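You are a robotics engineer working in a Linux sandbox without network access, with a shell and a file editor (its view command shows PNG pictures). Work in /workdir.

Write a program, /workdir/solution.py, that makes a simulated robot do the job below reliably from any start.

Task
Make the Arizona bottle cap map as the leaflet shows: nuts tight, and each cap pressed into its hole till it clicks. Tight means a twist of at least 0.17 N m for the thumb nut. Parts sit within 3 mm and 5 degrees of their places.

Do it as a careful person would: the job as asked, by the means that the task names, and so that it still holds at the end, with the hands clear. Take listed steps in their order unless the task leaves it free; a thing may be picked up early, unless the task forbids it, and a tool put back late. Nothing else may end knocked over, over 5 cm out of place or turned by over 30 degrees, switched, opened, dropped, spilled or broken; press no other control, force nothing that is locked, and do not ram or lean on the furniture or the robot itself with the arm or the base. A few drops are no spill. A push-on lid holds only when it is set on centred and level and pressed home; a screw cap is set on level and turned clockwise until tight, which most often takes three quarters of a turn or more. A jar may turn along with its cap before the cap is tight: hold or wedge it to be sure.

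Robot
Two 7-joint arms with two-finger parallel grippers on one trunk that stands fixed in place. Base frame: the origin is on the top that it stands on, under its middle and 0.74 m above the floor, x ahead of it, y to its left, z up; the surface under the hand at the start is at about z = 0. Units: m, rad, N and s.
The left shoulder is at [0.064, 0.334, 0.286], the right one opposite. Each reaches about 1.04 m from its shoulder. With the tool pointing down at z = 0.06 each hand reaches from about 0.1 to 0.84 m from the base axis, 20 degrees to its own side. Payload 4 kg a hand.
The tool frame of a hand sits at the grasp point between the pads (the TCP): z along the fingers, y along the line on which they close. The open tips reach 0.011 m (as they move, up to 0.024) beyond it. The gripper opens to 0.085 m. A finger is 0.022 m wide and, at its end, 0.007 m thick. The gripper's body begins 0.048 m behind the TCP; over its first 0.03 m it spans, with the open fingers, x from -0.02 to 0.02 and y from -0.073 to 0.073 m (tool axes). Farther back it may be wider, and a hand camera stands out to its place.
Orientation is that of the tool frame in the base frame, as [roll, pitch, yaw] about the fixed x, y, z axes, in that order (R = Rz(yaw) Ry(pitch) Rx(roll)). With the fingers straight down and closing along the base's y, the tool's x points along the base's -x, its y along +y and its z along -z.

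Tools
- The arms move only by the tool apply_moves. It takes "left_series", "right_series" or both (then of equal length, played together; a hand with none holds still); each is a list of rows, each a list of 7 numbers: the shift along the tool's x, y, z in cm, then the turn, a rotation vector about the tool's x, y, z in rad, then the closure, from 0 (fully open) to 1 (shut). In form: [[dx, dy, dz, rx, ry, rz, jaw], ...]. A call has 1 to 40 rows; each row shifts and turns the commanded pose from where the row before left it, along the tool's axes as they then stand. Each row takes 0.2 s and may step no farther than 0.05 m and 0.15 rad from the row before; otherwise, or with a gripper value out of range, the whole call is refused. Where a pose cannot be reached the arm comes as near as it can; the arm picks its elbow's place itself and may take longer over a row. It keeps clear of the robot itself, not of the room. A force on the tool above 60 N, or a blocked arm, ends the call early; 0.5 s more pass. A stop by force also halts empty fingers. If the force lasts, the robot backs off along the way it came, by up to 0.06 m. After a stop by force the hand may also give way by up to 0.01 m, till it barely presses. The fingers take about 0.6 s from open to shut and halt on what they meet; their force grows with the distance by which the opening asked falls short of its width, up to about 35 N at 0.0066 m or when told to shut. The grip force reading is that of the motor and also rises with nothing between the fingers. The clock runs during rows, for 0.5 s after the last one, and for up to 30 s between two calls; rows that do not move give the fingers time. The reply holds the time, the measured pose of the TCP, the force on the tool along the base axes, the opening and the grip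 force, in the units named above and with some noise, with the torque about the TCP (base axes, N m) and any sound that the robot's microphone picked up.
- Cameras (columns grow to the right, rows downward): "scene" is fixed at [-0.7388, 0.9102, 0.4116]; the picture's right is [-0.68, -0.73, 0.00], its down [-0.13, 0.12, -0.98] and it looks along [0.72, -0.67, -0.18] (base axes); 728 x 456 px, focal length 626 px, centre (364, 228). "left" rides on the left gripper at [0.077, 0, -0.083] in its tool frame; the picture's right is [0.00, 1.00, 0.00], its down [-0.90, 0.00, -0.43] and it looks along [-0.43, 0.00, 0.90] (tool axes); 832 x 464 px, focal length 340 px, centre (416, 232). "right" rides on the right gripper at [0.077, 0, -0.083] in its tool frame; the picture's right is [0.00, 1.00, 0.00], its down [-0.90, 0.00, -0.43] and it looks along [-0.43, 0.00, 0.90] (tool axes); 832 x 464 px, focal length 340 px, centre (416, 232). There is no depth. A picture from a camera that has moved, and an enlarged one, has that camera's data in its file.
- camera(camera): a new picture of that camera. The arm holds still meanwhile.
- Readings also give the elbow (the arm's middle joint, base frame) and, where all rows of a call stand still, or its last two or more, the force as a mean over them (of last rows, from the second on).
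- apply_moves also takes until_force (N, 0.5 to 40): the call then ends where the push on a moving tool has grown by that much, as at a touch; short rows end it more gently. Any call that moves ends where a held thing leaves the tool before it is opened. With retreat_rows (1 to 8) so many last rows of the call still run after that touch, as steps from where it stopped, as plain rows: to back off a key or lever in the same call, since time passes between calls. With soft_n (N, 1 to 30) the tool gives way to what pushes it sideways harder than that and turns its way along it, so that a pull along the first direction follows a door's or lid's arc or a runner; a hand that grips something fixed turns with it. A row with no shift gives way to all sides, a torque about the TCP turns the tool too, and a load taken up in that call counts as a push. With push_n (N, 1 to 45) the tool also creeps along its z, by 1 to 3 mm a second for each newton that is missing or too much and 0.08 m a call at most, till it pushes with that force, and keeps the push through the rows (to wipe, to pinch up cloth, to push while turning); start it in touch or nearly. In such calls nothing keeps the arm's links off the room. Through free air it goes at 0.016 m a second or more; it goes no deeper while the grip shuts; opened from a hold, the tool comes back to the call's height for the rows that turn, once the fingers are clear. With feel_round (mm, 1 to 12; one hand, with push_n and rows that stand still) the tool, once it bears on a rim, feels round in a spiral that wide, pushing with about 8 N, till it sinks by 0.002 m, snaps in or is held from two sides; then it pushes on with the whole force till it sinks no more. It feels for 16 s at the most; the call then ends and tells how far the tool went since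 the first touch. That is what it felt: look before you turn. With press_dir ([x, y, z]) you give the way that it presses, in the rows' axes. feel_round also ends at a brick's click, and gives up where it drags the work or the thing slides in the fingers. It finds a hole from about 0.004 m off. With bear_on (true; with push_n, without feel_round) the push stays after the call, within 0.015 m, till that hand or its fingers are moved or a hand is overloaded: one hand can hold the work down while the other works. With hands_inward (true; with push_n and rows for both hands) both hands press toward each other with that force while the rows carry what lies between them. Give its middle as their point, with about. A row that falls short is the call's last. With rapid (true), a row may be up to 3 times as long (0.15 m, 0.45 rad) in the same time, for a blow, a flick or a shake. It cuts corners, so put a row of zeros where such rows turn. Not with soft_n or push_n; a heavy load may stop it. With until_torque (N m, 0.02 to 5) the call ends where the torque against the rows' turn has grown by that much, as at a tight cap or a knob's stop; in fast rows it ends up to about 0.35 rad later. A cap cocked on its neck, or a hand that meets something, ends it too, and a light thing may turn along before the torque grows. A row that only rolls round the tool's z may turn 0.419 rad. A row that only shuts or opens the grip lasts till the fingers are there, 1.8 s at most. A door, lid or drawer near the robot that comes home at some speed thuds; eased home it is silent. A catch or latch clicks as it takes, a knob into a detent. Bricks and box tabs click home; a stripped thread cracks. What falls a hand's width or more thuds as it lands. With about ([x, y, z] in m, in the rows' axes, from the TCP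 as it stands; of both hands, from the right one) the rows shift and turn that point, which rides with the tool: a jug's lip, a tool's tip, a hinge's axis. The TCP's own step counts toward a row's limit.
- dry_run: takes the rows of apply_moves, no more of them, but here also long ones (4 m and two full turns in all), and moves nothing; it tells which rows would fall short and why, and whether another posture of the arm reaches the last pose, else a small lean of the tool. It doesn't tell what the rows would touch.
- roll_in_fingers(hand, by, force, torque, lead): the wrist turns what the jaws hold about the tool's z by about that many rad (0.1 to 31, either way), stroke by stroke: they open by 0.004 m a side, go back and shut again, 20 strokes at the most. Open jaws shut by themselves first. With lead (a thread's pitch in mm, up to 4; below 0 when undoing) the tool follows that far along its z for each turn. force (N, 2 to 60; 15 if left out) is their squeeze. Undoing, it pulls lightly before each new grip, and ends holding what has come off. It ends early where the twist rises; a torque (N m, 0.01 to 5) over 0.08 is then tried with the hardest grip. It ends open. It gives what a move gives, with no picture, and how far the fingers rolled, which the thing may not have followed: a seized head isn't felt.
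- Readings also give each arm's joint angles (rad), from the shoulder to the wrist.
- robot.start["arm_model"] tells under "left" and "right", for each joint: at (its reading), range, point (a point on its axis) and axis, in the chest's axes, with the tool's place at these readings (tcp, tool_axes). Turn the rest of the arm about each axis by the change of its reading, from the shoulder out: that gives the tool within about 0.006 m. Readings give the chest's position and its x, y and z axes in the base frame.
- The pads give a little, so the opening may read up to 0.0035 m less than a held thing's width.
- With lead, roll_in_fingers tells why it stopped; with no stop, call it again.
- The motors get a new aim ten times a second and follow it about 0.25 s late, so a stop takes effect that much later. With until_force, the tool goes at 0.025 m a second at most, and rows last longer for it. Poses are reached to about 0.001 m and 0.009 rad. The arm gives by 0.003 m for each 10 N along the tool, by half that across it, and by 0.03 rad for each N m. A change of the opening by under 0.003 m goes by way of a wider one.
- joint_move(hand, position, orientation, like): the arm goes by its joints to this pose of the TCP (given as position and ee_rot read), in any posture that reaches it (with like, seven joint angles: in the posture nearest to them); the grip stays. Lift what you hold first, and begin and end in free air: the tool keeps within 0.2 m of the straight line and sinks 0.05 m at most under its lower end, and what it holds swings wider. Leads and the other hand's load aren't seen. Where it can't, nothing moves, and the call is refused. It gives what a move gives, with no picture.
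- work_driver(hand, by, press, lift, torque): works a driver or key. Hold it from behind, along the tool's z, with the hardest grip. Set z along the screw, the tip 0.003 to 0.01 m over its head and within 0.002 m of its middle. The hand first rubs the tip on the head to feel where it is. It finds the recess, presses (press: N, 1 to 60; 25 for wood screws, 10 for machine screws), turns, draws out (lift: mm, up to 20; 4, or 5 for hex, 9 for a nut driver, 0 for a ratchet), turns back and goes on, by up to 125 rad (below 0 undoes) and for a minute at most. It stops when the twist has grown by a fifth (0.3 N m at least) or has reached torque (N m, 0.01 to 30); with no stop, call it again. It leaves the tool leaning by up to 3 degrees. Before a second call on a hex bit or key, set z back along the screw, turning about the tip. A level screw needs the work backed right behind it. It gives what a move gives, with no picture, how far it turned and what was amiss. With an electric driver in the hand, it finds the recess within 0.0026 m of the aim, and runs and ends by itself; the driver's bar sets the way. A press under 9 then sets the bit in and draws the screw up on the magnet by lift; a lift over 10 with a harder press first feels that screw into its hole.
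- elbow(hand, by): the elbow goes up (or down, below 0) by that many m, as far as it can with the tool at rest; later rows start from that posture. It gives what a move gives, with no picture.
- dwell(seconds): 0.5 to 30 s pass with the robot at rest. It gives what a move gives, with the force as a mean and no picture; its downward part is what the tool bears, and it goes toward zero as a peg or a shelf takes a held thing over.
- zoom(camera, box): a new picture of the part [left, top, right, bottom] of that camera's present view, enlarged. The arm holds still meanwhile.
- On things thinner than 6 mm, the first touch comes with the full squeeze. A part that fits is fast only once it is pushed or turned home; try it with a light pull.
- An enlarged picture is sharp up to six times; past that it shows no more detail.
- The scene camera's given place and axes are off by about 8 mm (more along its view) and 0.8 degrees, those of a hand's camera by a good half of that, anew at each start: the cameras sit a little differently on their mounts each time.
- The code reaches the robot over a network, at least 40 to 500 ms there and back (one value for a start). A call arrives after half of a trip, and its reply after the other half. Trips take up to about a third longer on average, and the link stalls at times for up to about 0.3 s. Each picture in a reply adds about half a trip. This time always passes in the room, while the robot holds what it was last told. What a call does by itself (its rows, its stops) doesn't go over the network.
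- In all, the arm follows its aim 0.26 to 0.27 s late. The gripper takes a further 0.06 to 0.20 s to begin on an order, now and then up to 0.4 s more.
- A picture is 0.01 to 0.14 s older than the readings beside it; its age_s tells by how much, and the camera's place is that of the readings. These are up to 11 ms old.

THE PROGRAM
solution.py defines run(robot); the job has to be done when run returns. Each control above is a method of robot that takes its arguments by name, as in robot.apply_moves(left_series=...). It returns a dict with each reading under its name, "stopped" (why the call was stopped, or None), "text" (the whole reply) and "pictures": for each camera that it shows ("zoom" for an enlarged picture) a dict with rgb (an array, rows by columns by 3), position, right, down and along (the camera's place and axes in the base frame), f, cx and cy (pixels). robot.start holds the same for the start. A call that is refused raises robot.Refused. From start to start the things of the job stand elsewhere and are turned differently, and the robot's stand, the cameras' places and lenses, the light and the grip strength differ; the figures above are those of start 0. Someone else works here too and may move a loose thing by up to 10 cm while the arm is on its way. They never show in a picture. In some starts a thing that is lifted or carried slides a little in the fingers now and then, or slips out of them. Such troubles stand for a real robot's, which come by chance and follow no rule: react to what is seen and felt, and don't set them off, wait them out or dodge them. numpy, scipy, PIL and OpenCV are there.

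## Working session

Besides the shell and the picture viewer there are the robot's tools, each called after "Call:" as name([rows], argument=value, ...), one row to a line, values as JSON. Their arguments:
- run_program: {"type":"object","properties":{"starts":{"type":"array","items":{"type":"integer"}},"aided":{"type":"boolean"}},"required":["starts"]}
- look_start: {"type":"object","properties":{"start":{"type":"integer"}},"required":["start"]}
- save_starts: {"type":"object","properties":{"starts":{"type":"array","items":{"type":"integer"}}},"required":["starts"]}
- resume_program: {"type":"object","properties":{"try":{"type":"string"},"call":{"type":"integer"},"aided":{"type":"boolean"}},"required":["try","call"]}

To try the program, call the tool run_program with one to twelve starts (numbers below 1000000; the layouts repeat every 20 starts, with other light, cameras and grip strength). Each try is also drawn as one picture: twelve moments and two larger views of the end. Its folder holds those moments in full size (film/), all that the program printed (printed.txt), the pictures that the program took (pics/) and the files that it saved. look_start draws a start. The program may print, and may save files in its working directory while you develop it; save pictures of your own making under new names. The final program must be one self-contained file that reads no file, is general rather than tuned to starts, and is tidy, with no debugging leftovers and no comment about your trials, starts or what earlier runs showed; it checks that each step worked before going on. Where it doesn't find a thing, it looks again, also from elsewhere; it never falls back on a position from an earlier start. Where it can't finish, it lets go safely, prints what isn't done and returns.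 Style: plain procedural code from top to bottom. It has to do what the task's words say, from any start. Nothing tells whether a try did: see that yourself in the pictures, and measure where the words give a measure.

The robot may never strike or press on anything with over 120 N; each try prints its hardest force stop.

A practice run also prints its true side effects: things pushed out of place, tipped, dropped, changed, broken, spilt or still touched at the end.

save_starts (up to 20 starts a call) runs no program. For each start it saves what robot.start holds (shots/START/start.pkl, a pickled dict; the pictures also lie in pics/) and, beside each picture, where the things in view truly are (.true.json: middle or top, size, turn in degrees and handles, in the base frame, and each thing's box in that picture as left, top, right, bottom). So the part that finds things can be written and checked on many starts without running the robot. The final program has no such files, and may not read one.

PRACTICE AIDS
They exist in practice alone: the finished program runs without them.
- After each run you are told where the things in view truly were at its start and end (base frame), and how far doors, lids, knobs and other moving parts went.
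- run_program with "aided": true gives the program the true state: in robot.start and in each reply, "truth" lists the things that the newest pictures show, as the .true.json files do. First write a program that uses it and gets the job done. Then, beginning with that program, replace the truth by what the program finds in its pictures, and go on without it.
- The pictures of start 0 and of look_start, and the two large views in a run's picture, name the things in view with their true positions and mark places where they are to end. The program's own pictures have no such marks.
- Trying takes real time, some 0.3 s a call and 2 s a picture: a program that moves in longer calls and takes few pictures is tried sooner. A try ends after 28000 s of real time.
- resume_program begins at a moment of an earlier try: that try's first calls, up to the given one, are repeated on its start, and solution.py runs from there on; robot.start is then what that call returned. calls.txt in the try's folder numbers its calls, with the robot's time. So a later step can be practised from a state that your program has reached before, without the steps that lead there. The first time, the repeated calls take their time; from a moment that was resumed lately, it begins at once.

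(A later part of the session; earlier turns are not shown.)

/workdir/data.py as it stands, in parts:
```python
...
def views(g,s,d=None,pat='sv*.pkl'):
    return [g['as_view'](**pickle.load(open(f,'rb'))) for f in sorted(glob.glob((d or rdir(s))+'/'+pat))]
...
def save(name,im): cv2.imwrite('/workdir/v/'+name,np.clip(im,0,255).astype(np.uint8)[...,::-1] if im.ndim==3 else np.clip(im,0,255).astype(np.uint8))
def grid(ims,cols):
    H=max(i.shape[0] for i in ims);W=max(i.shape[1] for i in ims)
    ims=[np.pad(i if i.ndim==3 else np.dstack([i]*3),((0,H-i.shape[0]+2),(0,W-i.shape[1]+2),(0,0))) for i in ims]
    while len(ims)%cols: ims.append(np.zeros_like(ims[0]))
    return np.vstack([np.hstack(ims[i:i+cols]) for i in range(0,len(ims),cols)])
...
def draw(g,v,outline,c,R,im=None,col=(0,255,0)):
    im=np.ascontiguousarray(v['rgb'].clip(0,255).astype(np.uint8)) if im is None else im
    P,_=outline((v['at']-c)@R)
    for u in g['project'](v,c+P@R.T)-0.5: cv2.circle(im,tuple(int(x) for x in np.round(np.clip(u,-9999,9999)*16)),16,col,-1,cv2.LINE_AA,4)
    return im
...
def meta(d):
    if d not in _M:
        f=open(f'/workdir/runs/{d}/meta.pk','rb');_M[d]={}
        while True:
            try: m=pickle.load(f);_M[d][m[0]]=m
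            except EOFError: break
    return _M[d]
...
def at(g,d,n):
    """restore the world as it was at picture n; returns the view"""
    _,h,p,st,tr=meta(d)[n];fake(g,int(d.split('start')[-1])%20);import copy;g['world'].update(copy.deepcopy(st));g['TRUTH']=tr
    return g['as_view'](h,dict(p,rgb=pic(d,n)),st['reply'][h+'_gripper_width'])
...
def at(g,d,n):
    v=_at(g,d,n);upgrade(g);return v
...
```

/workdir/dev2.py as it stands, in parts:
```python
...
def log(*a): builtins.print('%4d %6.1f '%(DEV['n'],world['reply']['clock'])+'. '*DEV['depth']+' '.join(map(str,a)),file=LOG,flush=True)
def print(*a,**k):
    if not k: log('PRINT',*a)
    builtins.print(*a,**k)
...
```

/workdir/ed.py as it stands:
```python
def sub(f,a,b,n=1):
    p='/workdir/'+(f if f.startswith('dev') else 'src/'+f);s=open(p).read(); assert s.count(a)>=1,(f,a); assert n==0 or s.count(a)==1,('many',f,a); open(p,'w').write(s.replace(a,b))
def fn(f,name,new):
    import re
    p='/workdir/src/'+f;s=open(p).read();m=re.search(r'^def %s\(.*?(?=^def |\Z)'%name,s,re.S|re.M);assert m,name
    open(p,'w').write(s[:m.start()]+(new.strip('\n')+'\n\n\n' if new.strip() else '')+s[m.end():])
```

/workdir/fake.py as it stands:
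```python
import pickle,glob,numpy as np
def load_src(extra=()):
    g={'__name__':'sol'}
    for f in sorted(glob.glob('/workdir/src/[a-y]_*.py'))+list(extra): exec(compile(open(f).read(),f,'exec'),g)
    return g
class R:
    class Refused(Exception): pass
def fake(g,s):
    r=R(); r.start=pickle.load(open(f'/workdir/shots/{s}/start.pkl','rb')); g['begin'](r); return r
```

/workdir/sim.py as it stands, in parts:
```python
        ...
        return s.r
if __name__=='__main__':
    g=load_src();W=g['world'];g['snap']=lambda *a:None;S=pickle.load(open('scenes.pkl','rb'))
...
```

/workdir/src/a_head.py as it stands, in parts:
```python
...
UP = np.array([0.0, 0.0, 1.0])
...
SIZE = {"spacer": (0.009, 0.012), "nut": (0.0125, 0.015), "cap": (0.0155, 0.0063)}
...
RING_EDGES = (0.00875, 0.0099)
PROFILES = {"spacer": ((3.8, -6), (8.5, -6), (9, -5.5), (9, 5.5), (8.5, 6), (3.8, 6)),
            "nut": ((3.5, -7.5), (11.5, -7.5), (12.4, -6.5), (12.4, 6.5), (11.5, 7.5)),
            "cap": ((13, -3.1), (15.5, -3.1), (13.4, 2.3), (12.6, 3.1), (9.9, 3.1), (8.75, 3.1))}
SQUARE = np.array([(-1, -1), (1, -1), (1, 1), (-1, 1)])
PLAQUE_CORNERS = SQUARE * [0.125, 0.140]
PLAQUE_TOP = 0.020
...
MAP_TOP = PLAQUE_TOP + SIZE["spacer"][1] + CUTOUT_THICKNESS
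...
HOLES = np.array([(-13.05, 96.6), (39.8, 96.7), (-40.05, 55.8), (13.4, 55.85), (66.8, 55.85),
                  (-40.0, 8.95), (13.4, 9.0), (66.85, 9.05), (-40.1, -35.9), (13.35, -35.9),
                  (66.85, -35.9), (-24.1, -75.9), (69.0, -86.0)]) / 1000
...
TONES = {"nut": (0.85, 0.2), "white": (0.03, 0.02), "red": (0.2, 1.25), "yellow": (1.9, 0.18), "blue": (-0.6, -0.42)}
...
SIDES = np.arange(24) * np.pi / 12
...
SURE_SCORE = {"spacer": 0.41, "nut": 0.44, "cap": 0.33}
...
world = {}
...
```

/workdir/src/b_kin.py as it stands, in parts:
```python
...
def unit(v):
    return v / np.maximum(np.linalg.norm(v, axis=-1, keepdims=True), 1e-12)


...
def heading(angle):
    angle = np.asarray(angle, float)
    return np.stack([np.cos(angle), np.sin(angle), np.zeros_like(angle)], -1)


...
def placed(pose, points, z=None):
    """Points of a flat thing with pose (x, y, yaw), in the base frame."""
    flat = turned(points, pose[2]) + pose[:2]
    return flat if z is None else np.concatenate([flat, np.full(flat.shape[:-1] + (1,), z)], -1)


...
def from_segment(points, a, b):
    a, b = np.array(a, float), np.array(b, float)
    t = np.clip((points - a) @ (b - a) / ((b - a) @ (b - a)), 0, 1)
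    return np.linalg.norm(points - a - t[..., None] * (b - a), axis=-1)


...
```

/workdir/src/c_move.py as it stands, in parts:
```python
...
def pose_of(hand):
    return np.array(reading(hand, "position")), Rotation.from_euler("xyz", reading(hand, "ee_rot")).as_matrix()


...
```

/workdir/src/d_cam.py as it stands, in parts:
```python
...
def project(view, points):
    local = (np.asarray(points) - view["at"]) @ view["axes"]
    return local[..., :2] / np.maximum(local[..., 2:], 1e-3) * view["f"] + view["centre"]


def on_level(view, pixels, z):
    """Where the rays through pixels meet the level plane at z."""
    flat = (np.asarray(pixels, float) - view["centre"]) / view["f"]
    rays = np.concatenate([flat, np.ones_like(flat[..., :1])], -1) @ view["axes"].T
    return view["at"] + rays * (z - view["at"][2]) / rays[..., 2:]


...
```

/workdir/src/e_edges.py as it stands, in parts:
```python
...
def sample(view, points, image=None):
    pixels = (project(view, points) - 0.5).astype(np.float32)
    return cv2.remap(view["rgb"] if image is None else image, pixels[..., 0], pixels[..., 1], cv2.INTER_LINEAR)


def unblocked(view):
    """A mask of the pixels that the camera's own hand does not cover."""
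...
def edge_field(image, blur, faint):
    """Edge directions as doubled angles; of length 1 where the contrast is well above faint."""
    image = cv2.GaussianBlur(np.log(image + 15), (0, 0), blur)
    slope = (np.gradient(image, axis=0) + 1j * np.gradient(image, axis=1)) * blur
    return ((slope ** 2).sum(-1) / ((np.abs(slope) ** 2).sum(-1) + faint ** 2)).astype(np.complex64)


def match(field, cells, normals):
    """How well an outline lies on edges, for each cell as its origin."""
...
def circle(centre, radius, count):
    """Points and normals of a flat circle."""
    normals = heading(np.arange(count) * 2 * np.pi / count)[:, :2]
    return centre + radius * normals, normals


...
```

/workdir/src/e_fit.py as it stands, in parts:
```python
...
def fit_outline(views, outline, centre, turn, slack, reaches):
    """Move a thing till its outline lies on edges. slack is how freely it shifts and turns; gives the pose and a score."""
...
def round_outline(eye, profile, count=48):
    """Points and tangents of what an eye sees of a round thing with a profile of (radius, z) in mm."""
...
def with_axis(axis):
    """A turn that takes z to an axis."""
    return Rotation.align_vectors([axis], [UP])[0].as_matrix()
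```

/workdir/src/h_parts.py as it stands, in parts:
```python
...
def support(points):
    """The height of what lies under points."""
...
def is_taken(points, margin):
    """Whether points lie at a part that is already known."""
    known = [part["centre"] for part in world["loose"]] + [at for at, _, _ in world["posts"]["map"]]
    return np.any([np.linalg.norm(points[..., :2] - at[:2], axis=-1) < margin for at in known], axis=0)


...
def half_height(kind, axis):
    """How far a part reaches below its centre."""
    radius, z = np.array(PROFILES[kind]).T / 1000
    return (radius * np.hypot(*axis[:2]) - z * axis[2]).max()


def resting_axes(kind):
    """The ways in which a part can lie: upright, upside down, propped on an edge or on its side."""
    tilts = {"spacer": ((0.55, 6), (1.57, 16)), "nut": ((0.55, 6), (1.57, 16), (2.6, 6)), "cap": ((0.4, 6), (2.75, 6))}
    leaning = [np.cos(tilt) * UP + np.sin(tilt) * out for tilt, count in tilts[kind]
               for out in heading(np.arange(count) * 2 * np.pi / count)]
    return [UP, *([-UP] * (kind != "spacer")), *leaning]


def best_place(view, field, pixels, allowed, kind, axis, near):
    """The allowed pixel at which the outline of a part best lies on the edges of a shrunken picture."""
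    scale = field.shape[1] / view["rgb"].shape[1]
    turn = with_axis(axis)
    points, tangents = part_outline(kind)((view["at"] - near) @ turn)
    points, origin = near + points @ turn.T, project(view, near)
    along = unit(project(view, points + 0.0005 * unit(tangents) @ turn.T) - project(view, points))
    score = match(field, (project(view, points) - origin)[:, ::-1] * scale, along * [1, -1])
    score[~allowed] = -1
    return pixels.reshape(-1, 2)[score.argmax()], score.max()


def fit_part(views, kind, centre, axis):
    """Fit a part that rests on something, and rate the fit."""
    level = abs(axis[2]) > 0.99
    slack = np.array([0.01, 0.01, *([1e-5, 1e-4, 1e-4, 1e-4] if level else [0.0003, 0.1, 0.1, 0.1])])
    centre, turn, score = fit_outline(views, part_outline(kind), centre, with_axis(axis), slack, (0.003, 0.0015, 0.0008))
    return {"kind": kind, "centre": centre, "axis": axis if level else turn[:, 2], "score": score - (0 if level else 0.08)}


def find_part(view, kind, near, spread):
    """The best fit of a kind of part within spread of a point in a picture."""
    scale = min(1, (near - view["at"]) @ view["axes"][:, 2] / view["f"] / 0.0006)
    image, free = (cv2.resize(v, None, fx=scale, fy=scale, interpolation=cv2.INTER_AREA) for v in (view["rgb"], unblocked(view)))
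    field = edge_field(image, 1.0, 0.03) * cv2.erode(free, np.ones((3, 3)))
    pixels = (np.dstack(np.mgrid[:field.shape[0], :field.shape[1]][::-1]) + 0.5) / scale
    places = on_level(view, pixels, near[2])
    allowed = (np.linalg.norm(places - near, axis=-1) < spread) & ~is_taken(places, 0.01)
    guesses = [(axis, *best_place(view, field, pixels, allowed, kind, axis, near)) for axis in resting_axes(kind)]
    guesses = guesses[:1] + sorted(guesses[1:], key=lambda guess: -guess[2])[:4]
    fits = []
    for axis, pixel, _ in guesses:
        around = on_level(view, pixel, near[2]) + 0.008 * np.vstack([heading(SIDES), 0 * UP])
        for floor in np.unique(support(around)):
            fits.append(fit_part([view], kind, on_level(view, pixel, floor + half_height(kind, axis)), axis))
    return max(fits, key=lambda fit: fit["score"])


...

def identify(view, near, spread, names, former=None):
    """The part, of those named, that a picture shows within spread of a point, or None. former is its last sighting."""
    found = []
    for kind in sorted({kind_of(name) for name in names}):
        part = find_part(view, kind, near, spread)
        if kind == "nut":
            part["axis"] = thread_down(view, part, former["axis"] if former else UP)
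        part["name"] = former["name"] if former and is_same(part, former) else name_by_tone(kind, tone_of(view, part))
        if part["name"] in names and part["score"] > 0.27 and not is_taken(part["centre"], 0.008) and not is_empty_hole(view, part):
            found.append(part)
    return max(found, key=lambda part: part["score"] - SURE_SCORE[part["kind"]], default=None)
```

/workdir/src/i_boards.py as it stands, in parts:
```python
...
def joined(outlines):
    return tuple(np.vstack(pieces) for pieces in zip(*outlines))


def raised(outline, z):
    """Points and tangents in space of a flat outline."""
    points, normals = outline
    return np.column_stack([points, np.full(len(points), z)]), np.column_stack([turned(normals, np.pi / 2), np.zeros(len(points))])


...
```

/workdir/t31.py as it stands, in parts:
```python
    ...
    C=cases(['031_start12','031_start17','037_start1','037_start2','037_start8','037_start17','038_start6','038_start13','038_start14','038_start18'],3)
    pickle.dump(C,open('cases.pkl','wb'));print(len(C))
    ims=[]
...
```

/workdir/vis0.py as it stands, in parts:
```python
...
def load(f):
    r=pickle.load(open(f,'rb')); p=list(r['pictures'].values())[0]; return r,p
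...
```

View /workdir/v/a.png

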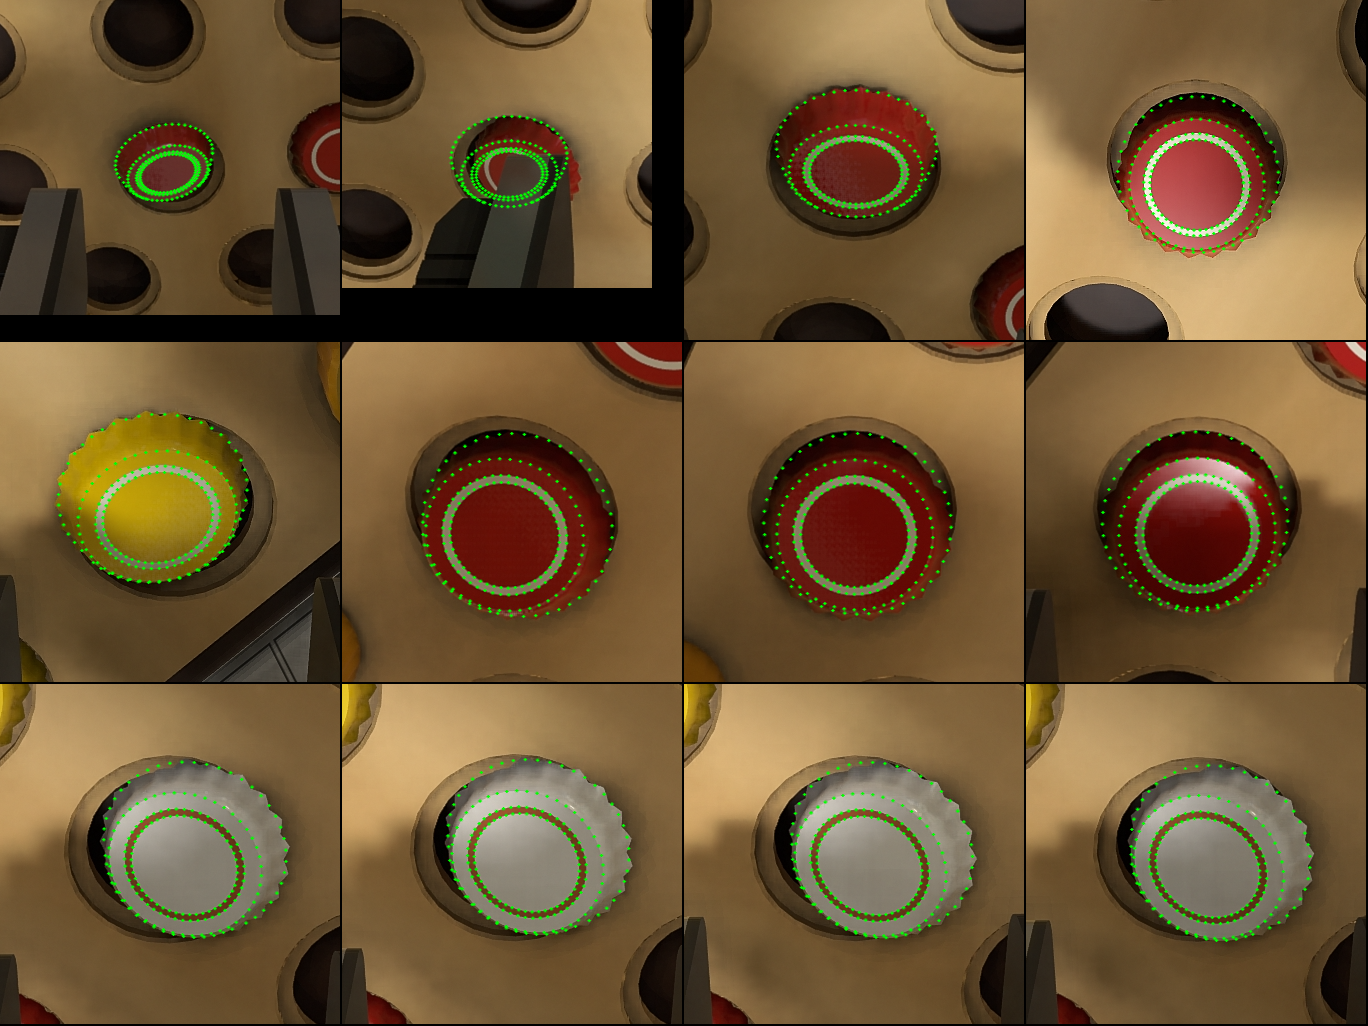

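```bash
cd /workdir; cat > /tmp/t.py <<'EOF'
from data import *
g=load_src();C=pickle.load(open('cases.pkl','rb'));W=g['world']
ims=[]
for i in [0,3,5,12,20,32,35,38,40,44,47,58,60,62,64,66,67,68,70,72,73,75,76,77,80,85,90,95]:
    c=C[i];v=at(g,c['d'],c['n']);H=g['placed'](W['map'],g['HOLES'],.039);k=np.linalg.norm(H-c['c'],axis=1).argmin()
    print(i,c['d'],c['n'],c['name'],c['c'],'off',(1000*(np.array(c['c'])-H[k])).round(0),'tilt',c['tilt'],'floor',g['support'](np.array(c['c'])))
    u=g['project'](v,c['c']);r=.028*v['f']/((c['c']-v['at'])@v['axes'][:,2])
    im=cv2.warpAffine(v['rgb'],np.array([[100/r,0,100-u[0]*100/r],[0,100/r,100-u[1]*100/r]]),(200,200),flags=cv2.INTER_AREA).astype(np.uint8).copy()
    cv2.putText(im,'%d t%d'%(i,c['tilt']),(2,12),0,.42,(0,255,0),1);ims.append(im)
save('a.png',grid(ims,7))
EOF
./py /tmp/t.py
```

```text
0 031_start12 39 thumb [ 0.192 -0.326  0.012] off [ -39. -267.  -27.] tilt 85 floor 0.0
3 031_start12 440 thumb [ 0.15  -0.202  0.012] off [ -77. -145.  -27.] tilt 85 floor 0.0
5 031_start12 675 yellow [0.419 0.004 0.044] off [ 0. -0.  5.] tilt 20 floor 0.038
12 031_start12 825 yellow [0.429 0.014 0.043] off [11. 11.  4.] tilt 7 floor 0.038
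20 031_start12 1264 yellow [0.409 0.024 0.045] off [-9. 21.  6.] tilt 15 floor 0.038
32 031_start17 36 spacer [ 0.243 -0.366  0.008] off [ -51. -384.  -31.] tilt 90 floor 0.0
35 031_start17 129 spacer [ 0.214 -0.324  0.008] off [ -81. -347.  -31.] tilt 90 floor 0.0
38 037_start1 219 red [0.369 0.16  0.037] off [-2.  1. -2.] tilt 113 floor 0.038
40 037_start1 238 red [0.369 0.16  0.037] off [-2.  1. -2.] tilt 113 floor 0.038
44 037_start1 358 red [0.372 0.159 0.046] off [ 1. -0.  7.] tilt 37 floor 0.038
47 037_start1 469 red [0.372 0.159 0.045] off [1. 1. 6.] tilt 26 floor 0.038
58 037_start2 199 red [ 0.438 -0.061  0.034] off [  8. -42.  -5.] tilt 47 floor 0.02
60 037_start2 221 red [ 0.438 -0.061  0.034] off [  8. -42.  -5.] tilt 47 floor 0.02
62 037_start2 384 red [ 0.437 -0.062  0.033] off [  7. -43.  -6.] tilt 47 floor 0.02
64 037_start2 584 red [ 0.438 -0.063  0.032] off [  7. -44.  -7.] tilt 42 floor 0.02
66 037_start2 680 red [ 0.438 -0.063  0.032] off [  7. -45.  -7.] tilt 42 floor 0.02
67 037_start2 584 yellow [ 0.474 -0.1    0.01 ] off [ 43. -81. -29.] tilt 141 floor 0.0
68 037_start2 655 yellow [ 0.474 -0.1    0.01 ] off [ 43. -81. -29.] tilt 141 floor 0.0
70 037_start2 675 yellow [ 0.446 -0.188  0.013] off [  15. -170.  -26.] tilt 180 floor 0.01
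72 037_start2 896 yellow [ 0.446 -0.188  0.013] off [  15. -170.  -26.] tilt 180 floor 0.01
73 037_start2 895 red [ 0.438 -0.063  0.032] off [  7. -45.  -7.] tilt 41 floor 0.02
75 037_start2 956 red [ 0.438 -0.063  0.032] off [  7. -45.  -7.] tilt 41 floor 0.02
76 037_start8 37 thumb [ 0.221 -0.364  0.013] off [ -32. -399.  -26.] tilt 34 floor 0.0
77 037_start8 120 spacer [ 0.484 -0.132  0.008] off [  91. -165.  -31.] tilt 90 floor 0.0
80 037_start8 195 spacer [ 0.446 -0.036  0.008] off [ 52. -70. -31.] tilt 90 floor 0.0
85 037_start17 365 thumb [0.244 0.097 0.032] off [ 2.  1. -7.] tilt 86 floor 0.038
90 037_start17 600 thumb [0.243 0.077 0.048] off [  1. -19.   9.] tilt 15 floor 0.038
95 038_start6 469 thumb [ 0.64  -0.378  0.012] off [ 222. -348.  -27.] tilt 90 floor 0.0
```

View /workdir/v/a.png

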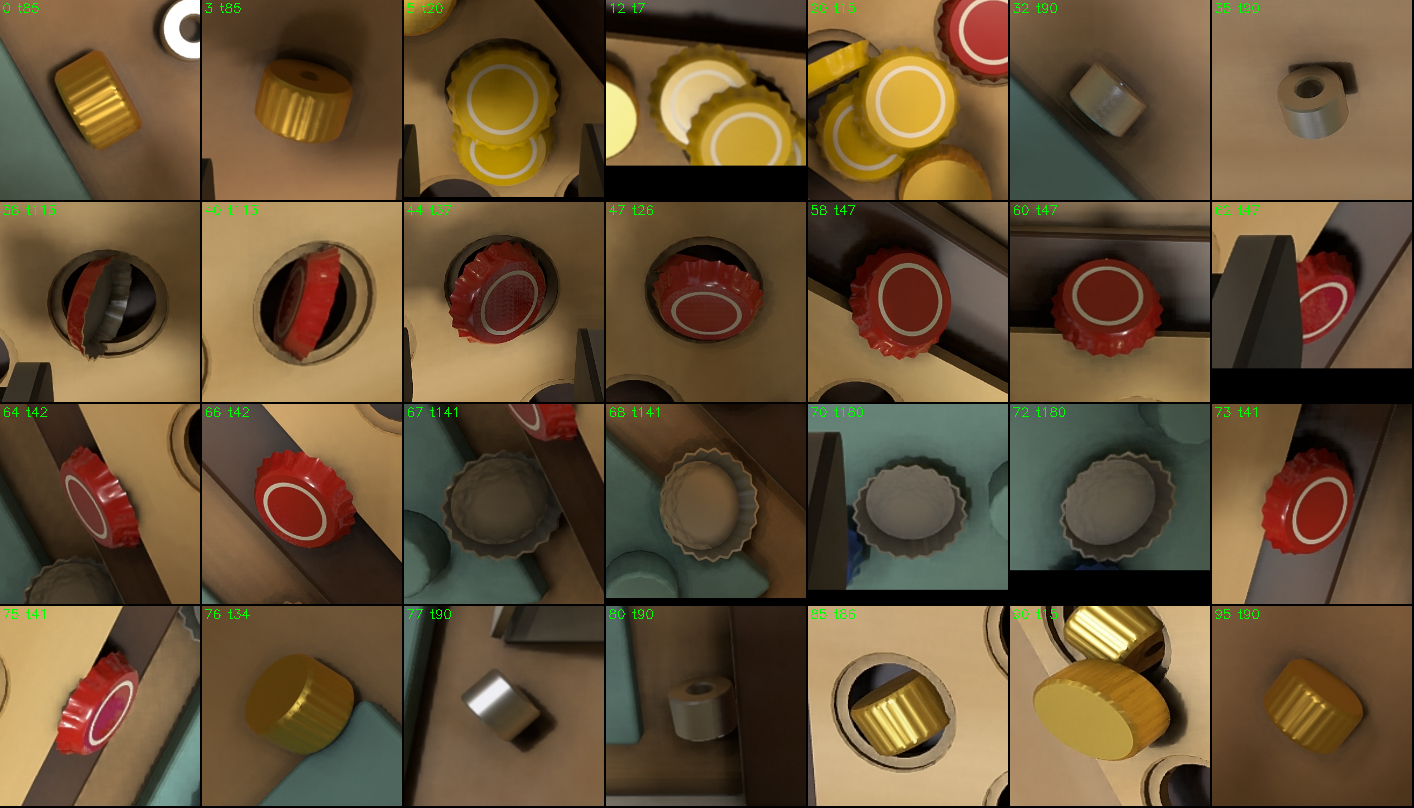

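```bash
cd /workdir; cp -r src old/src_pre39; cat > t32.py <<'EOF'
# find_part on the stray cases
from data import *
import time,sys
from multiprocessing import Pool
C=pickle.load(open('cases.pkl','rb'))
IDS=[*range(0,5),*range(32,42),*range(44,49),*range(52,113)]
def one(i):
    c=C[i];v=at(g,c['d'],c['n']);W=g['world'];W['loose']=[p for p in W['loose'] if np.linalg.norm(p['centre']-c['c'])>.02];t=time.time()
    near=np.array(c['c'])+[.004,-.003,0];near[2]=g['support'](near)+.006
    p=g['find_part'](v,c['kind'],near,.022)
    tilt=np.degrees(np.arccos(abs(p['axis'][2]) if c['kind']!='cap' else p['axis'][2]));tt=c['tilt'] if c['kind']=='cap' else min(c['tilt'],180-c['tilt'])
    e=1000*(p['centre']-c['c']);u=g['project'](v,c['c']);r=.028*v['f']/((c['c']-v['at'])@v['axes'][:,2])
    im=draw(g,v,g['part_outline'](c['kind']),p['centre'],g['with_axis'](p['axis']))
    im=cv2.warpAffine(im,np.array([[75/r,0,75-u[0]*75/r],[0,75/r,75-u[1]*75/r]]),(150,150),flags=cv2.INTER_AREA)
    cv2.putText(im,'%d t%d'%(i,c['tilt']),(2,12),0,.42,(0,255,0),1)
    return i,c['kind'],e,tilt,tt,p['score'],time.time()-t,im
if __name__=='__main__':
    g=load_src();cv2.setNumThreads(1)
    for a in sys.argv[1:]: exec(a,g)
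    R=Pool(4).map(one,IDS);bad=[]
    for i,k,e,tilt,tt,s,t,im in R:
        if np.linalg.norm(e)>2.5 or abs(tilt-tt)>7: bad.append(im);print(i,k,e.round(1),'tilt %.0f/%d'%(tilt,tt),'%.2f'%s)
    ok=[r for r in R if np.linalg.norm(r[2])<5]
    for k in('cap','nut','spacer'): print(k,'rms',np.sqrt(np.mean([r[2]**2 for r in ok if r[1]==k],0)).round(2),'score',np.percentile([r[5] for r in ok if r[1]==k],[0,10,50]).round(2))
    print(len(bad),'bad of',len(R),'time %.2f'%np.mean([r[6] for r in R]))
    if bad: save('a.png',grid(bad,9))
EOF
nproc; time python3 t32.py
```

```text
2
38 cap [3.5 2.4 4.1] tilt 180/113 0.40
39 cap [1.5 0.9 4.1] tilt 180/113 0.46
40 cap [-1.6 -2.2  4.1] tilt 180/113 0.33
41 cap [0.9 2.4 6.1] tilt 180/115 0.51
45 cap [-1.   2.8 -4.9] tilt 180/37 0.41
46 cap [2.4 0.3 0.8] tilt 20/37 0.50
52 cap [-4.6  0.6  6.9] tilt 23/21 0.48
53 cap [ -2.1 -11.1   5.7] tilt 157/21 0.22
54 cap [1.  1.  1.1] tilt 0/21 0.38
55 cap [-3.  -2.1  6.9] tilt 17/15 0.40
56 cap [4.2 0.6 6.9] tilt 22/15 0.38
57 cap [3.6 3.2 6.8] tilt 23/17 0.43
58 cap [-2.7  0.8 -5. ] tilt 34/47 0.45
59 cap [ 0.6 -2.1 -5.1] tilt 21/47 0.53
60 cap [ 1.  -2.6 -5.1] tilt 25/47 0.37
61 cap [-3.4  0.2 -4.1] tilt 36/47 0.51
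62 cap [ 0.8 -0.7 -9.9] tilt 0/47 0.21
63 cap [ 2.8 -1.4 -4.1] tilt 32/47 0.23
64 cap [ 0.9  1.2 -4.3] tilt 150/42 0.17
65 cap [-2.8 -0.9 -3.1] tilt 31/42 0.21
66 cap [ 0.8 -1.9 -3.1] tilt 32/42 0.22
67 cap [ 3.9 -6.2 -6.9] tilt 0/141 0.30
68 cap [ 2.6 -2.8 -6.9] tilt 0/141 0.25
69 cap [2.3 0.9 3.1] tilt 180/141 0.27
70 cap [2.3 2.3 0.1] tilt 180/180 0.30
71 cap [-0.8 -0.9  4.7] tilt 158/180 0.27
72 cap [0.8 2.3 0.1] tilt 0/180 0.31
73 cap [-1.2 -2.  -3.1] tilt 32/41 0.30
74 cap [-1.1 -1.7 -3.1] tilt 28/41 0.24
75 cap [-2.3  1.4 -4.3] tilt 151/41 0.18
85 nut [ 3.8  3.3 18.4] tilt 30/86 0.32
86 nut [ 4.4  0.4 13.5] tilt 0/85 0.27
87 nut [ -4.2 -16.7  18.4] tilt 30/85 0.32
89 nut [-1.3  0.5  2.4] tilt 19/15 0.37
90 nut [ 0.5 -0.3  2.4] tilt 87/15 0.37
91 nut [-0.8 -1.7 -2.5] tilt 0/14 0.48
92 nut [-2.1  1.5  2.4] tilt 37/14 0.35
93 nut [-1.5 -2.1 -2.5] tilt 0/14 0.27
97 cap [-0.9  1.5  1.1] tilt 0/11 0.39
98 cap [-5.7 -2.8  7.8] tilt 20/17 0.38
99 cap [-6.5 -1.7  7.9] tilt 20/17 0.38
100 cap [-3.5 -4.8  7.9] tilt 14/16 0.38
101 cap [-3.4 -2.6  7.8] tilt 18/22 0.40
102 cap [-3.9 -2.5  7.9] tilt 19/16 0.39
103 cap [-3.4 -4.4  7.8] tilt 21/17 0.37
104 cap [-6.4 -4.6  6.7] tilt 167/17 0.37
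105 cap [-3.7  2.   6.8] tilt 17/12 0.45
106 cap [-4.4  2.3  7.9] tilt 21/17 0.41
107 cap [-3.5  1.7  7.9] tilt 21/16 0.43
108 cap [-2.9  2.7  7.8] tilt 19/18 0.44
109 cap [-3.7  2.6  7.8] tilt 24/21 0.40
110 cap [-3.5  2.6  7.9] tilt 21/20 0.43
111 cap [-2.8  2.5  7.9] tilt 23/20 0.43
112 cap [-2.6  3.1  7.9] tilt 21/20 0.44
cap rms [1.48 1.48 2.8 ] score [0.17 0.22 0.31]
nut rms [0.86 0.88 1.57] score [0.27 0.36 0.55]
spacer rms [0.46 0.41 0.97] score [0.4  0.41 0.51]
54 bad of 81 time 0.39
real	0m9.703s
user	0m18.012s
sys	0m0.770s
```

```bash
cd /workdir; cat > /tmp/e.py <<'EOF'
from ed import *
sub('a_head.py','''"cap": ((13, -3.1), (15.5, -3.1), (13.4, 2.3), (12.6, 3.1), (9.9, 3.1), (8.75, 3.1))}
''','''"cap": ((15.5, -3.1), (13.4, 2.3), (12.6, 3.1), (9.9, 3.1), (8.75, 3.1))}
CAP_INSIDE = (0.0126, 0.0023)
''')
fn('e_fit.py','part_outline','''
def cap_outline(eye):
    """The outline of a cap, with the edge of its inner floor where that shows through its mouth."""
    radius, z = CAP_INSIDE
    floor, tangents = raised(circle(0, radius, 48), z)
    mouth = floor + (eye - floor) * (z + SIZE["cap"][1] / 2) / max(z - eye[2], 0.01)
    shown = np.linalg.norm(mouth[:, :2], axis=1) < 0.0148
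    return joined([round_outline(eye, PROFILES["cap"]), (floor[shown], tangents[shown])])


def part_outline(kind):
    return cap_outline if kind == "cap" else lambda eye: round_outline(eye, PROFILES[kind])
''')
fn('h_parts.py','resting_axes','''
def resting_axes(kind):
    """Axes all round, the level ones first. Only of a cap does the outline tell which end is which."""
    count = np.arange(84) + 0.5
    z = 1 - count / 42
    axes = np.sqrt(1 - z ** 2)[:, None] * heading(2.4 * count) + np.outer(z, UP)
    if kind == "cap":
        return [UP, -UP], list(axes)
    return [UP], [*heading(SIDES[:12]), *axes[z > 0.2]]


def floors_near(point, axis):
    """The heights at which the foot of a part near a point may be. One that is not level may reach into a hole."""
    floors = list(support(point + 0.01 * np.vstack([heading(SIDES), 0 * UP])))
    pose, _, top = world["blocks"]["cutout"]
    if abs(axis[2]) < 1 and np.linalg.norm(placed(pose, HOLES) - point[:2], axis=1).min() < 0.014:
        floors += [top - 0.006, top - 0.012, top - 0.018]
    return np.unique(floors)
''')
fn('h_parts.py','fit_part','''
def fit_level(view, kind, centre, axis):
    """Fit a part that lies level at a known height."""
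    centre, _, score = fit_outline([view], part_outline(kind), centre, with_axis(axis),
                                   np.array([0.01, 0.01, 1e-5, 1e-4, 1e-4, 1e-4]), (0.003, 0.0015, 0.0008))
    return {"kind": kind, "centre": centre, "axis": axis, "score": score}


def fit_resting(view, kind, pixel, axis, floor):
    """Fit a part that shows at a pixel and has its foot at about the height of a floor."""
    if abs(axis[2]) == 1:
        return fit_level(view, kind, on_level(view, pixel, floor + half_height(kind, axis)), axis)
    for give, reaches in ((GIVE0, (0.003, 0.0015)), (GIVE[kind], (0.0015, 0.0008))):
        centre, turn, score = fit_outline([view], part_outline(kind), on_level(view, pixel, floor + half_height(kind, axis)),
                                          with_axis(axis), np.array([0.01, 0.01, give, 0.1, 0.1, 0.1]), reaches)
        pixel, axis = project(view, centre), turn[:, 2]
    return {"kind": kind, "centre": centre, "axis": axis, "score": score - 0.08}
''')
sub('h_parts.py','''    guesses = [(axis, *best_place(view, field, pixels, allowed, kind, axis, near)) for axis in resting_axes(kind)]
    guesses = guesses[:1] + sorted(guesses[1:], key=lambda guess: -guess[2])[:4]
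    fits = []
    for axis, pixel, _ in guesses:
        around = on_level(view, pixel, near[2]) + 0.008 * np.vstack([heading(SIDES), 0 * UP])
        for floor in np.unique(support(around)):
            fits.append(fit_part([view], kind, on_level(view, pixel, floor + half_height(kind, axis)), axis))
    return max(fits, key=lambda fit: fit["score"])
''','''    level, aslant = ([(axis, *best_place(view, field, pixels, allowed, kind, axis, near)) for axis in axes]
                     for axes in resting_axes(kind))
    fits = [fit_resting(view, kind, pixel, axis, floor)
            for axis, pixel, _ in level + sorted(aslant, key=lambda guess: -guess[2])[:TOP]
            for floor in floors_near(on_level(view, pixel, near[2]), axis)]
    return max(fits, key=lambda fit: fit["score"])
''')
sub('m_steps.py','fit_part([view], kind,','fit_level(view, kind,')
EOF
./py /tmp/e.py; echo 'GIVE0=.0003;GIVE={"cap":.002,"nut":.0003,"spacer":.0003};TOP=6' > src/b_tmp.py; cat fake.py; time python3 t32.py
```

```text
import pickle,glob,numpy as np
def load_src(extra=()):
    g={'__name__':'sol'}
    for f in sorted(glob.glob('/workdir/src/[a-y]_*.py'))+list(extra): exec(compile(open(f).read(),f,'exec'),g)
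    return g
class R:
    class Refused(Exception): pass
def fake(g,s):
    r=R(); r.start=pickle.load(open(f'/workdir/shots/{s}/start.pkl','rb')); g['begin'](r); return r
38 cap [3.1 1.4 4.1] tilt 180/113 0.37
39 cap [1.4 1.  7.1] tilt 166/113 0.46
40 cap [-6.6  0.9 15. ] tilt 109/113 0.42
41 cap [1.7 1.5 6.1] tilt 180/115 0.56
44 cap [0.9 3.9 4.2] tilt 40/37 0.42
46 cap [-1.6  1.6 -4.3] tilt 38/37 0.58
47 cap [ 2.6  0.3 -3.3] tilt 26/26 0.60
48 cap [ 2.1  0.6 -2.8] tilt 26/26 0.62
53 cap [ -0.7   6.3 -13.7] tilt 166/21 0.30
54 cap [-0.7 -0.4 -2.8] tilt 21/21 0.54
59 cap [ 0.7  0.4 -2.7] tilt 47/47 0.60
64 cap [ 0.1 -6.7  1.3] tilt 108/42 0.49
69 cap [ 3.1 18.2  5.9] tilt 76/141 0.38
76 nut [-0.  -0.4 -0.4] tilt 89/34 0.40
85 nut [-2.5 -2.1  0.1] tilt 29/86 0.34
86 nut [ 4.1 -1.8 14. ] tilt 63/85 0.30
87 nut [ -5.9 -12.7  19.3] tilt 82/85 0.57
92 nut [-0.2  0.5  1.5] tilt 24/14 0.45
93 nut [-6.  -0.9  4. ] tilt 63/14 0.49
99 cap [ 2.6  0.  -4.4] tilt 17/17 0.52
102 cap [ 2.3  0.7 -4.1] tilt 18/16 0.52
105 cap [ 0.7 -1.4 -2.3] tilt 11/12 0.66
107 cap [ 0.8 -2.1 -3.9] tilt 16/16 0.64
111 cap [ 1.5 -1.1 -3.6] tilt 19/20 0.66
cap rms [0.91 0.84 1.92] score [0.31 0.49 0.58]
nut rms [0.99 0.68 0.73] score [0.34 0.42 0.57]
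spacer rms [0.28 0.43 1.15] score [0.4  0.41 0.51]
24 bad of 81 time 1.33
real	0m29.989s
user	0m54.476s
sys	0m0.901s
```

View /workdir/v/a.png

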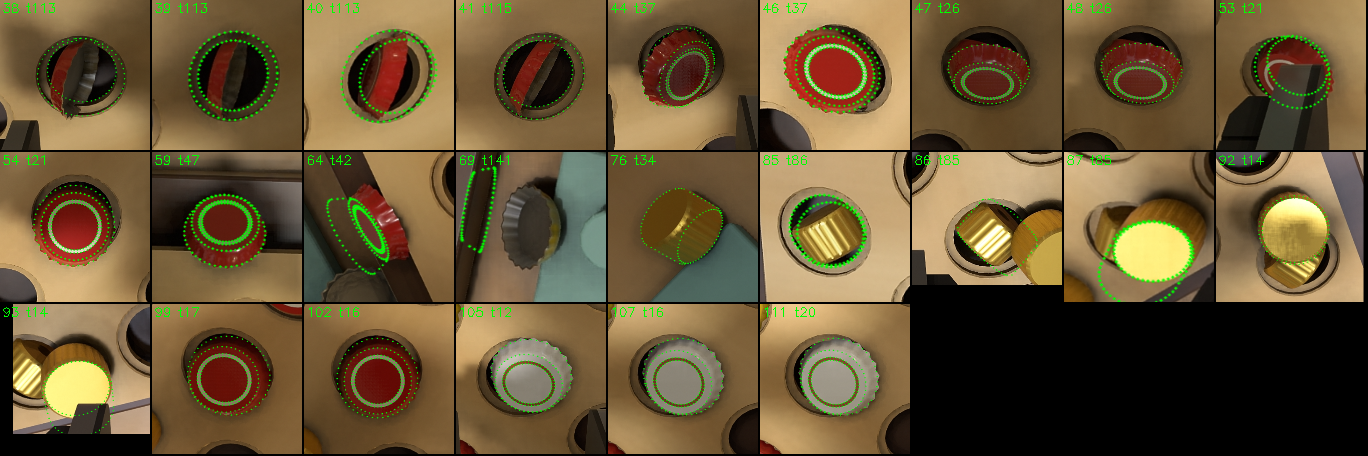

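```bash
cd /workdir; python3 - <<'EOF'
import re
p='src/h_parts.py';s=open(p).read()
head=s[:s.index('def resting_axes')]
new='''def resting_axes(kind):
    """The level axes of a part, and others all round. Only of a cap does the outline tell which end is which."""
    count = np.arange(84) + 0.5
    z = 1 - count / 42
    axes = np.sqrt(1 - z ** 2)[:, None] * heading(2.4 * count) + np.outer(z, UP)
    return ([UP, -UP], list(axes)) if kind == "cap" else ([UP], [*heading(SIDES[:12]), *axes[z > 0.2]])


def is_level(part):
    return abs(part["axis"][2]) == 1


def from_holes(point):
    """How far a point is to the side of the nearest of the cutout's holes."""
    return np.linalg.norm(placed(world["blocks"]["cutout"][0], HOLES) - point[..., None, :2], axis=-1).min(-1)


def feet_near(point, kind, axis):
    """The heights at which the foot of a part near a point may be. One that is not level may reach into a hole."""
    feet = list(np.unique(support(point + 0.01 * np.vstack([heading(SIDES), 0 * UP]))))
    if abs(axis[2]) < 1 and from_holes(point) < 0.012:
        top = world["blocks"]["cutout"][2]
        feet.append(top + 0.001 - half_height(kind, axis) if kind == "cap" else top - MAP_TOP + PLAQUE_TOP)
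    return feet


def best_place(view, field, pixels, allowed, kind, axis, near):
    """The allowed pixel at which the outline of a part best lies on the edges of a shrunken picture."""
    scale = field.shape[1] / view["rgb"].shape[1]
    turn = with_axis(axis)
    points, tangents = part_outline(kind)((view["at"] - near) @ turn)
    points, origin = near + points @ turn.T, project(view, near)
    along = unit(project(view, points + 0.0005 * unit(tangents) @ turn.T) - project(view, points))
    score = match(field, (project(view, points) - origin)[:, ::-1] * scale, along * [1, -1])
    score[~allowed] = -1
    return pixels.reshape(-1, 2)[score.argmax()], score.max()


def fit_part(views, part, give=0.0003, reaches=(0.003, 0.0015, 0.0008)):
    """Fit a part to pictures and rate the fit. A level one stays level and at its height; another may rise or sink by give."""
    slack = np.array([0.01, 0.01, *([1e-5, 1e-4, 1e-4, 1e-4] if is_level(part) else [give, 0.1, 0.1, 0.1])])
    centre, turn, score = fit_outline(views, part_outline(part["kind"]), part["centre"], with_axis(part["axis"]), slack, reaches)
    return dict(part, centre=centre, **({"score": score} if is_level(part) else {"axis": turn[:, 2], "score": score - 0.08}))


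def readings_of(view, kind, near, spread):
    """The likeliest ways in which a kind of part lies within spread of a point, going by one picture."""
    scale = min(1, (near - view["at"]) @ view["axes"][:, 2] / view["f"] / 0.0006)
    image, free = (cv2.resize(v, None, fx=scale, fy=scale, interpolation=cv2.INTER_AREA) for v in (view["rgb"], unblocked(view)))
    field = edge_field(image, 1.0, 0.03) * cv2.erode(free, np.ones((3, 3)))
    pixels = (np.dstack(np.mgrid[:field.shape[0], :field.shape[1]][::-1]) + 0.5) / scale
    places = on_level(view, pixels, near[2])
    allowed = (np.linalg.norm(places - near, axis=-1) < spread) & ~is_taken(places, 0.01)
    guesses, others = ([(axis, *best_place(view, field, pixels, allowed, kind, axis, near)) for axis in axes]
                       for axes in resting_axes(kind))
    others.sort(key=lambda guess: -guess[2])
    while others and len(guesses) < TOP:
        guesses.append(others.pop(0))
        others = [other for other in others if other[0] @ guesses[-1][0] < APART]
    fits = []
    for axis, pixel, _ in guesses:
        for foot in feet_near(on_level(view, pixel, near[2]), kind, axis):
            fit = {"kind": kind, "centre": on_level(view, pixel, foot + half_height(kind, axis)), "axis": axis}
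            fit = fit_part([view], fit, reaches=(0.003, 0.0015))
            foot = min(feet_near(fit["centre"], kind, fit["axis"]), key=lambda height: abs(height - foot))
            fit["centre"] = on_level(view, project(view, fit["centre"]), foot + half_height(kind, fit["axis"]))
            fits.append(fit_part([view], fit, reaches=(0.0015, 0.0008)))
    return fits


def kind_of(name):
    return name if name in SIZE else "cap"


def tone_of(view, part):
    """How yellow and how red a part looks, going by its more colourful half, since glare washes colours out."""
    radius, height = SIZE[part["kind"]]
    radii = np.sqrt(np.linspace(0.05, 0.85 if part["kind"] == "cap" else 0.65, 10)) * radius
    disc = radii[:, None, None] * (heading(SIDES) @ view["axes"].T)
    disc -= (1 - height / radius / 2) * (disc @ part["axis"])[..., None] * part["axis"]
    colours = sample(view, part["centre"] + disc).reshape(-1, 3)
    dull = colours.min(1) < 200
    logs = np.log((colours[dull] if dull.mean() > 0.12 else colours) + 15)
    tones = np.column_stack([logs[:, 1] - logs[:, 2], logs[:, 0] - logs[:, 1]])
    return np.median(tones[np.argsort(np.linalg.norm(tones, axis=1))[len(tones) // 2:]], axis=0)


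def names_by_tone(view, part):
    """The names that suit a part's tone. A spacer, like a cap's inside, mirrors what is around it, and only must not be gaudy."""
    tone = tone_of(view, part)
    misses = {name: from_segment(tone, 0.35 * np.array(usual), 2 * np.array(usual)) / (1 + np.linalg.norm(usual) / 2)
              for name, usual in TONES.items() if kind_of(name) == part["kind"]}
    inside = part["kind"] == "cap" and unit(view["at"] - part["centre"]) @ part["axis"] < -0.1
    if (inside or not misses) and np.linalg.norm(tone) < 0.62:
        return list(misses) or ["spacer"]
    return [name for name, miss in misses.items() if miss == min(misses.values()) < 0.25]


def is_empty_hole(view, part):
    """Whether what looks like a cap is only a hole of the cutout: it lies about flat at one and lacks the printed ring."""
    height = part["centre"][2] - world["blocks"]["cutout"][2]
    if part["kind"] != "cap" or abs(part["axis"][2]) < 0.75 or from_holes(part["centre"]) > 0.012 or abs(height) > 0.012:
        return False
    ring = joined([raised(circle(0, radius, 32), SIZE["cap"][1] / 2) for radius in RING_EDGES])
    return fit_outline([view], lambda _: ring, part["centre"], with_axis(part["axis"]), np.full(6, 5e-4), (0.001,))[2] < 0.4


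def thread_down(views, nut, former):
    """The axis of a nut, pointing away from its threaded end. Where no end shows, as it was thought to be before."""
    view = max(views, key=lambda view: abs(unit(view["at"] - nut["centre"]) @ nut["axis"]))
    toward = unit(view["at"] - nut["centre"])
    shown = nut["axis"] * np.sign(nut["axis"] @ toward)
    if shown @ toward < 0.3:
        return shown if shown @ former > 0 else -shown
    _, _, score = fit_outline([view], lambda _: raised(circle(0, 0.0032, 32), 0), nut["centre"] + SIZE["nut"][1] / 2 * shown,
                              with_axis(shown), np.array([5e-4, 5e-4, 5e-4, 1e-4, 1e-4, 1e-4]), (0.0012,))
    return -shown if score > 0.35 else shown


def is_same(part, other):
    """Whether two sightings of a part agree on where and how it lies."""
    aligned = part["axis"] @ other["axis"]
    return np.linalg.norm(part["centre"] - other["centre"]) < 0.004 and (abs(aligned) if part["kind"] == "spacer" else aligned) > 0.97


def identify(views, near, spread, names, former=None):
    """The part, of those named, that pictures show within spread of a point, or None. former is its last sighting."""
    kinds = sorted({kind_of(name) for name in names})
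    fits = [fit for kind in kinds for view in views for fit in readings_of(view, kind, near, spread)]
    if len(views) > 1:
        fits = [fit_part(views, fit, 0.006, (0.005, 0.003, 0.0015, 0.0008)) for fit in fits if fit["score"] > 0.15]
    if former:
        fits.append(fit_part(views, former))
        fits[-1]["score"] += 0.04
    for part in sorted(fits, key=lambda fit: SURE_SCORE[fit["kind"]] - fit["score"]):
        if part["score"] < 0.27 or is_taken(part["centre"], 0.008) or is_empty_hole(views[-1], part):
            continue
        if part["kind"] == "nut":
            part["axis"] = thread_down(views, part, former["axis"] if former else UP)
        suited = [name for name in names if former and is_same(part, former) or any(name in names_by_tone(view, part) for view in views)]
        if suited:
            return dict(part, name=suited[0])
    return None


'''
open(p,'w').write(head+new)
EOF
echo 'TOP=10;APART=.9' > src/b_tmp.py
cat > t32.py <<'EOF'
# identify on the stray cases
from data import *
import time,sys
from multiprocessing import Pool
C=pickle.load(open('cases.pkl','rb'))
IDS=[*range(0,5),*range(32,42),*range(44,49),*range(52,113)]
def partner(i):
    c=C[i];ray=lambda k:g['unit'](np.array(meta(C[k]['d'])[C[k]['n']][2]['position'])-c['c'])
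    o=[k for k in IDS if C[k]['d']==c['d'] and C[k]['name']==c['name'] and np.linalg.norm(C[k]['c']-c['c'])<.0011 and abs(C[k]['tilt']-c['tilt'])<2 and ray(k)@ray(i)<.96]
    return min(o,key=lambda k:abs(ray(k)@ray(i)-.75)) if o else None
def one(i):
    c=C[i];vs=[]
    if g.get('TWO'):
        k=partner(i)
        if k is None: return None
        vs=[at(g,C[k]['d'],C[k]['n'])]
    v=at(g,c['d'],c['n']);W=g['world'];W['loose']=[p for p in W['loose'] if np.linalg.norm(p['centre']-c['c'])>.02];t=time.time()
    near=np.array(c['c'])+[.004,-.003,0];near[2]=g['support'](near)+.006
    p=g['identify'](vs+[v],near,.022,[c['name'].replace('thumb','nut')]) or dict(centre=near+.01,axis=g['UP'],score=0)
    tilt=np.degrees(np.arccos(abs(p['axis'][2]) if c['kind']!='cap' else p['axis'][2]));tt=c['tilt'] if c['kind']=='cap' else min(c['tilt'],180-c['tilt'])
    e=1000*(p['centre']-c['c']);u=g['project'](v,c['c']);r=.028*v['f']/((c['c']-v['at'])@v['axes'][:,2])
    im=draw(g,v,g['part_outline'](c['kind']),p['centre']+(p['score']==0),g['with_axis'](p['axis']))
    im=cv2.warpAffine(im,np.array([[75/r,0,75-u[0]*75/r],[0,75/r,75-u[1]*75/r]]),(150,150),flags=cv2.INTER_AREA)
    cv2.putText(im,'%d t%d'%(i,c['tilt']),(2,12),0,.42,(0,255,0),1)
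    return i,c['kind'],e,tilt,tt,p['score'],time.time()-t,im
if __name__=='__main__':
    g=load_src();cv2.setNumThreads(1)
    for a in sys.argv[1:]: exec(a,g)
    R=[r for r in Pool(2).map(one,IDS) if r];bad=[]
    for i,k,e,tilt,tt,s,t,im in R:
        if np.linalg.norm(e)>2.5 or abs(tilt-tt)>7: bad.append(im);print(i,k,e.round(1),'tilt %.0f/%d'%(tilt,tt),'%.2f'%s)
    ok=[r for r in R if np.linalg.norm(r[2])<5]
    for k in('cap','nut','spacer'):
        if any(r[1]==k for r in ok): print(k,'rms',np.sqrt(np.mean([r[2]**2 for r in ok if r[1]==k],0)).round(2),'score',np.percentile([r[5] for r in ok if r[1]==k],[0,10,50]).round(2))
    print(len(bad),'bad of',len(R),'time %.2f'%np.mean([r[6] for r in R]))
    if bad: save('b.png' if g.get('TWO') else 'a.png',grid(bad,9))
EOF
python3 t32.py; python3 t32.py TWO=1
```

```text
38 cap [14.  7. 17.] tilt 0/113 0.00
39 cap [ 0.6  3.4 12.9] tilt 129/113 0.31
40 cap [ 2.5 -3.   2. ] tilt 111/113 0.41
41 cap [14.  7. 19.] tilt 0/115 0.00
44 cap [0.9 4.  4.3] tilt 40/37 0.42
45 cap [3.1 0.4 7. ] tilt 64/37 0.39
46 cap [2.  0.8 0. ] tilt 20/37 0.54
47 cap [ 3.9  0.2 -6. ] tilt 25/26 0.57
48 cap [ 3.7  0.5 -5.9] tilt 25/26 0.53
53 cap [14.  7. 14.] tilt 0/21 0.00
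54 cap [ 0.3  0.4 -1. ] tilt 11/21 0.52
64 cap [20.8  3.   0.8] tilt 119/42 0.38
69 cap [ 3.3 18.3  5.8] tilt 76/141 0.40
75 cap [-1.2 -5.7  2.5] tilt 102/41 0.50
76 nut [-0.  -0.4 -0.4] tilt 89/34 0.40
82 spacer [0.3 0.3 2.1] tilt 72/90 0.46
85 nut [-1.8 -1.4 -0.7] tilt 21/86 0.32
86 nut [ -2.2 -20.2  15.5] tilt 14/85 0.55
87 nut [ -5.9 -12.7  19.3] tilt 82/85 0.57
92 nut [-0.2  0.5  1.5] tilt 24/14 0.45
93 nut [ 2.7 -2.1  0.2] tilt 15/14 0.32
102 cap [ 1.3  0.5 -0. ] tilt 39/16 0.46
cap rms [0.7  0.76 0.66] score [0.32 0.47 0.56]
nut rms [1.08 0.75 0.7 ] score [0.32 0.34 0.56]
spacer rms [0.29 0.44 1.26] score [0.4  0.41 0.49]
22 bad of 81 time 0.81
38 cap [14.  7. 17.] tilt 0/113 0.00
39 cap [ 3.7 -3.1  0.3] tilt 113/113 0.31
40 cap [14.  7. 17.] tilt 0/113 0.00
53 cap [3.6 1.2 2.1] tilt 81/21 0.55
85 nut [-1.9 -0.4  7.2] tilt 64/86 0.27
86 nut [ -2.1 -20.   16.1] tilt 15/85 0.57
87 nut [ -6.9 -10.4  17. ] tilt 82/85 0.30
cap rms [1.05 0.81 0.64] score [0.31 0.38 0.5 ]
nut rms [0.86 0.37 0.32] score [0.42 0.45 0.59]
spacer rms [0.35 0.25 1.2 ] score [0.37 0.37 0.45]
7 bad of 59 time 1.76
```

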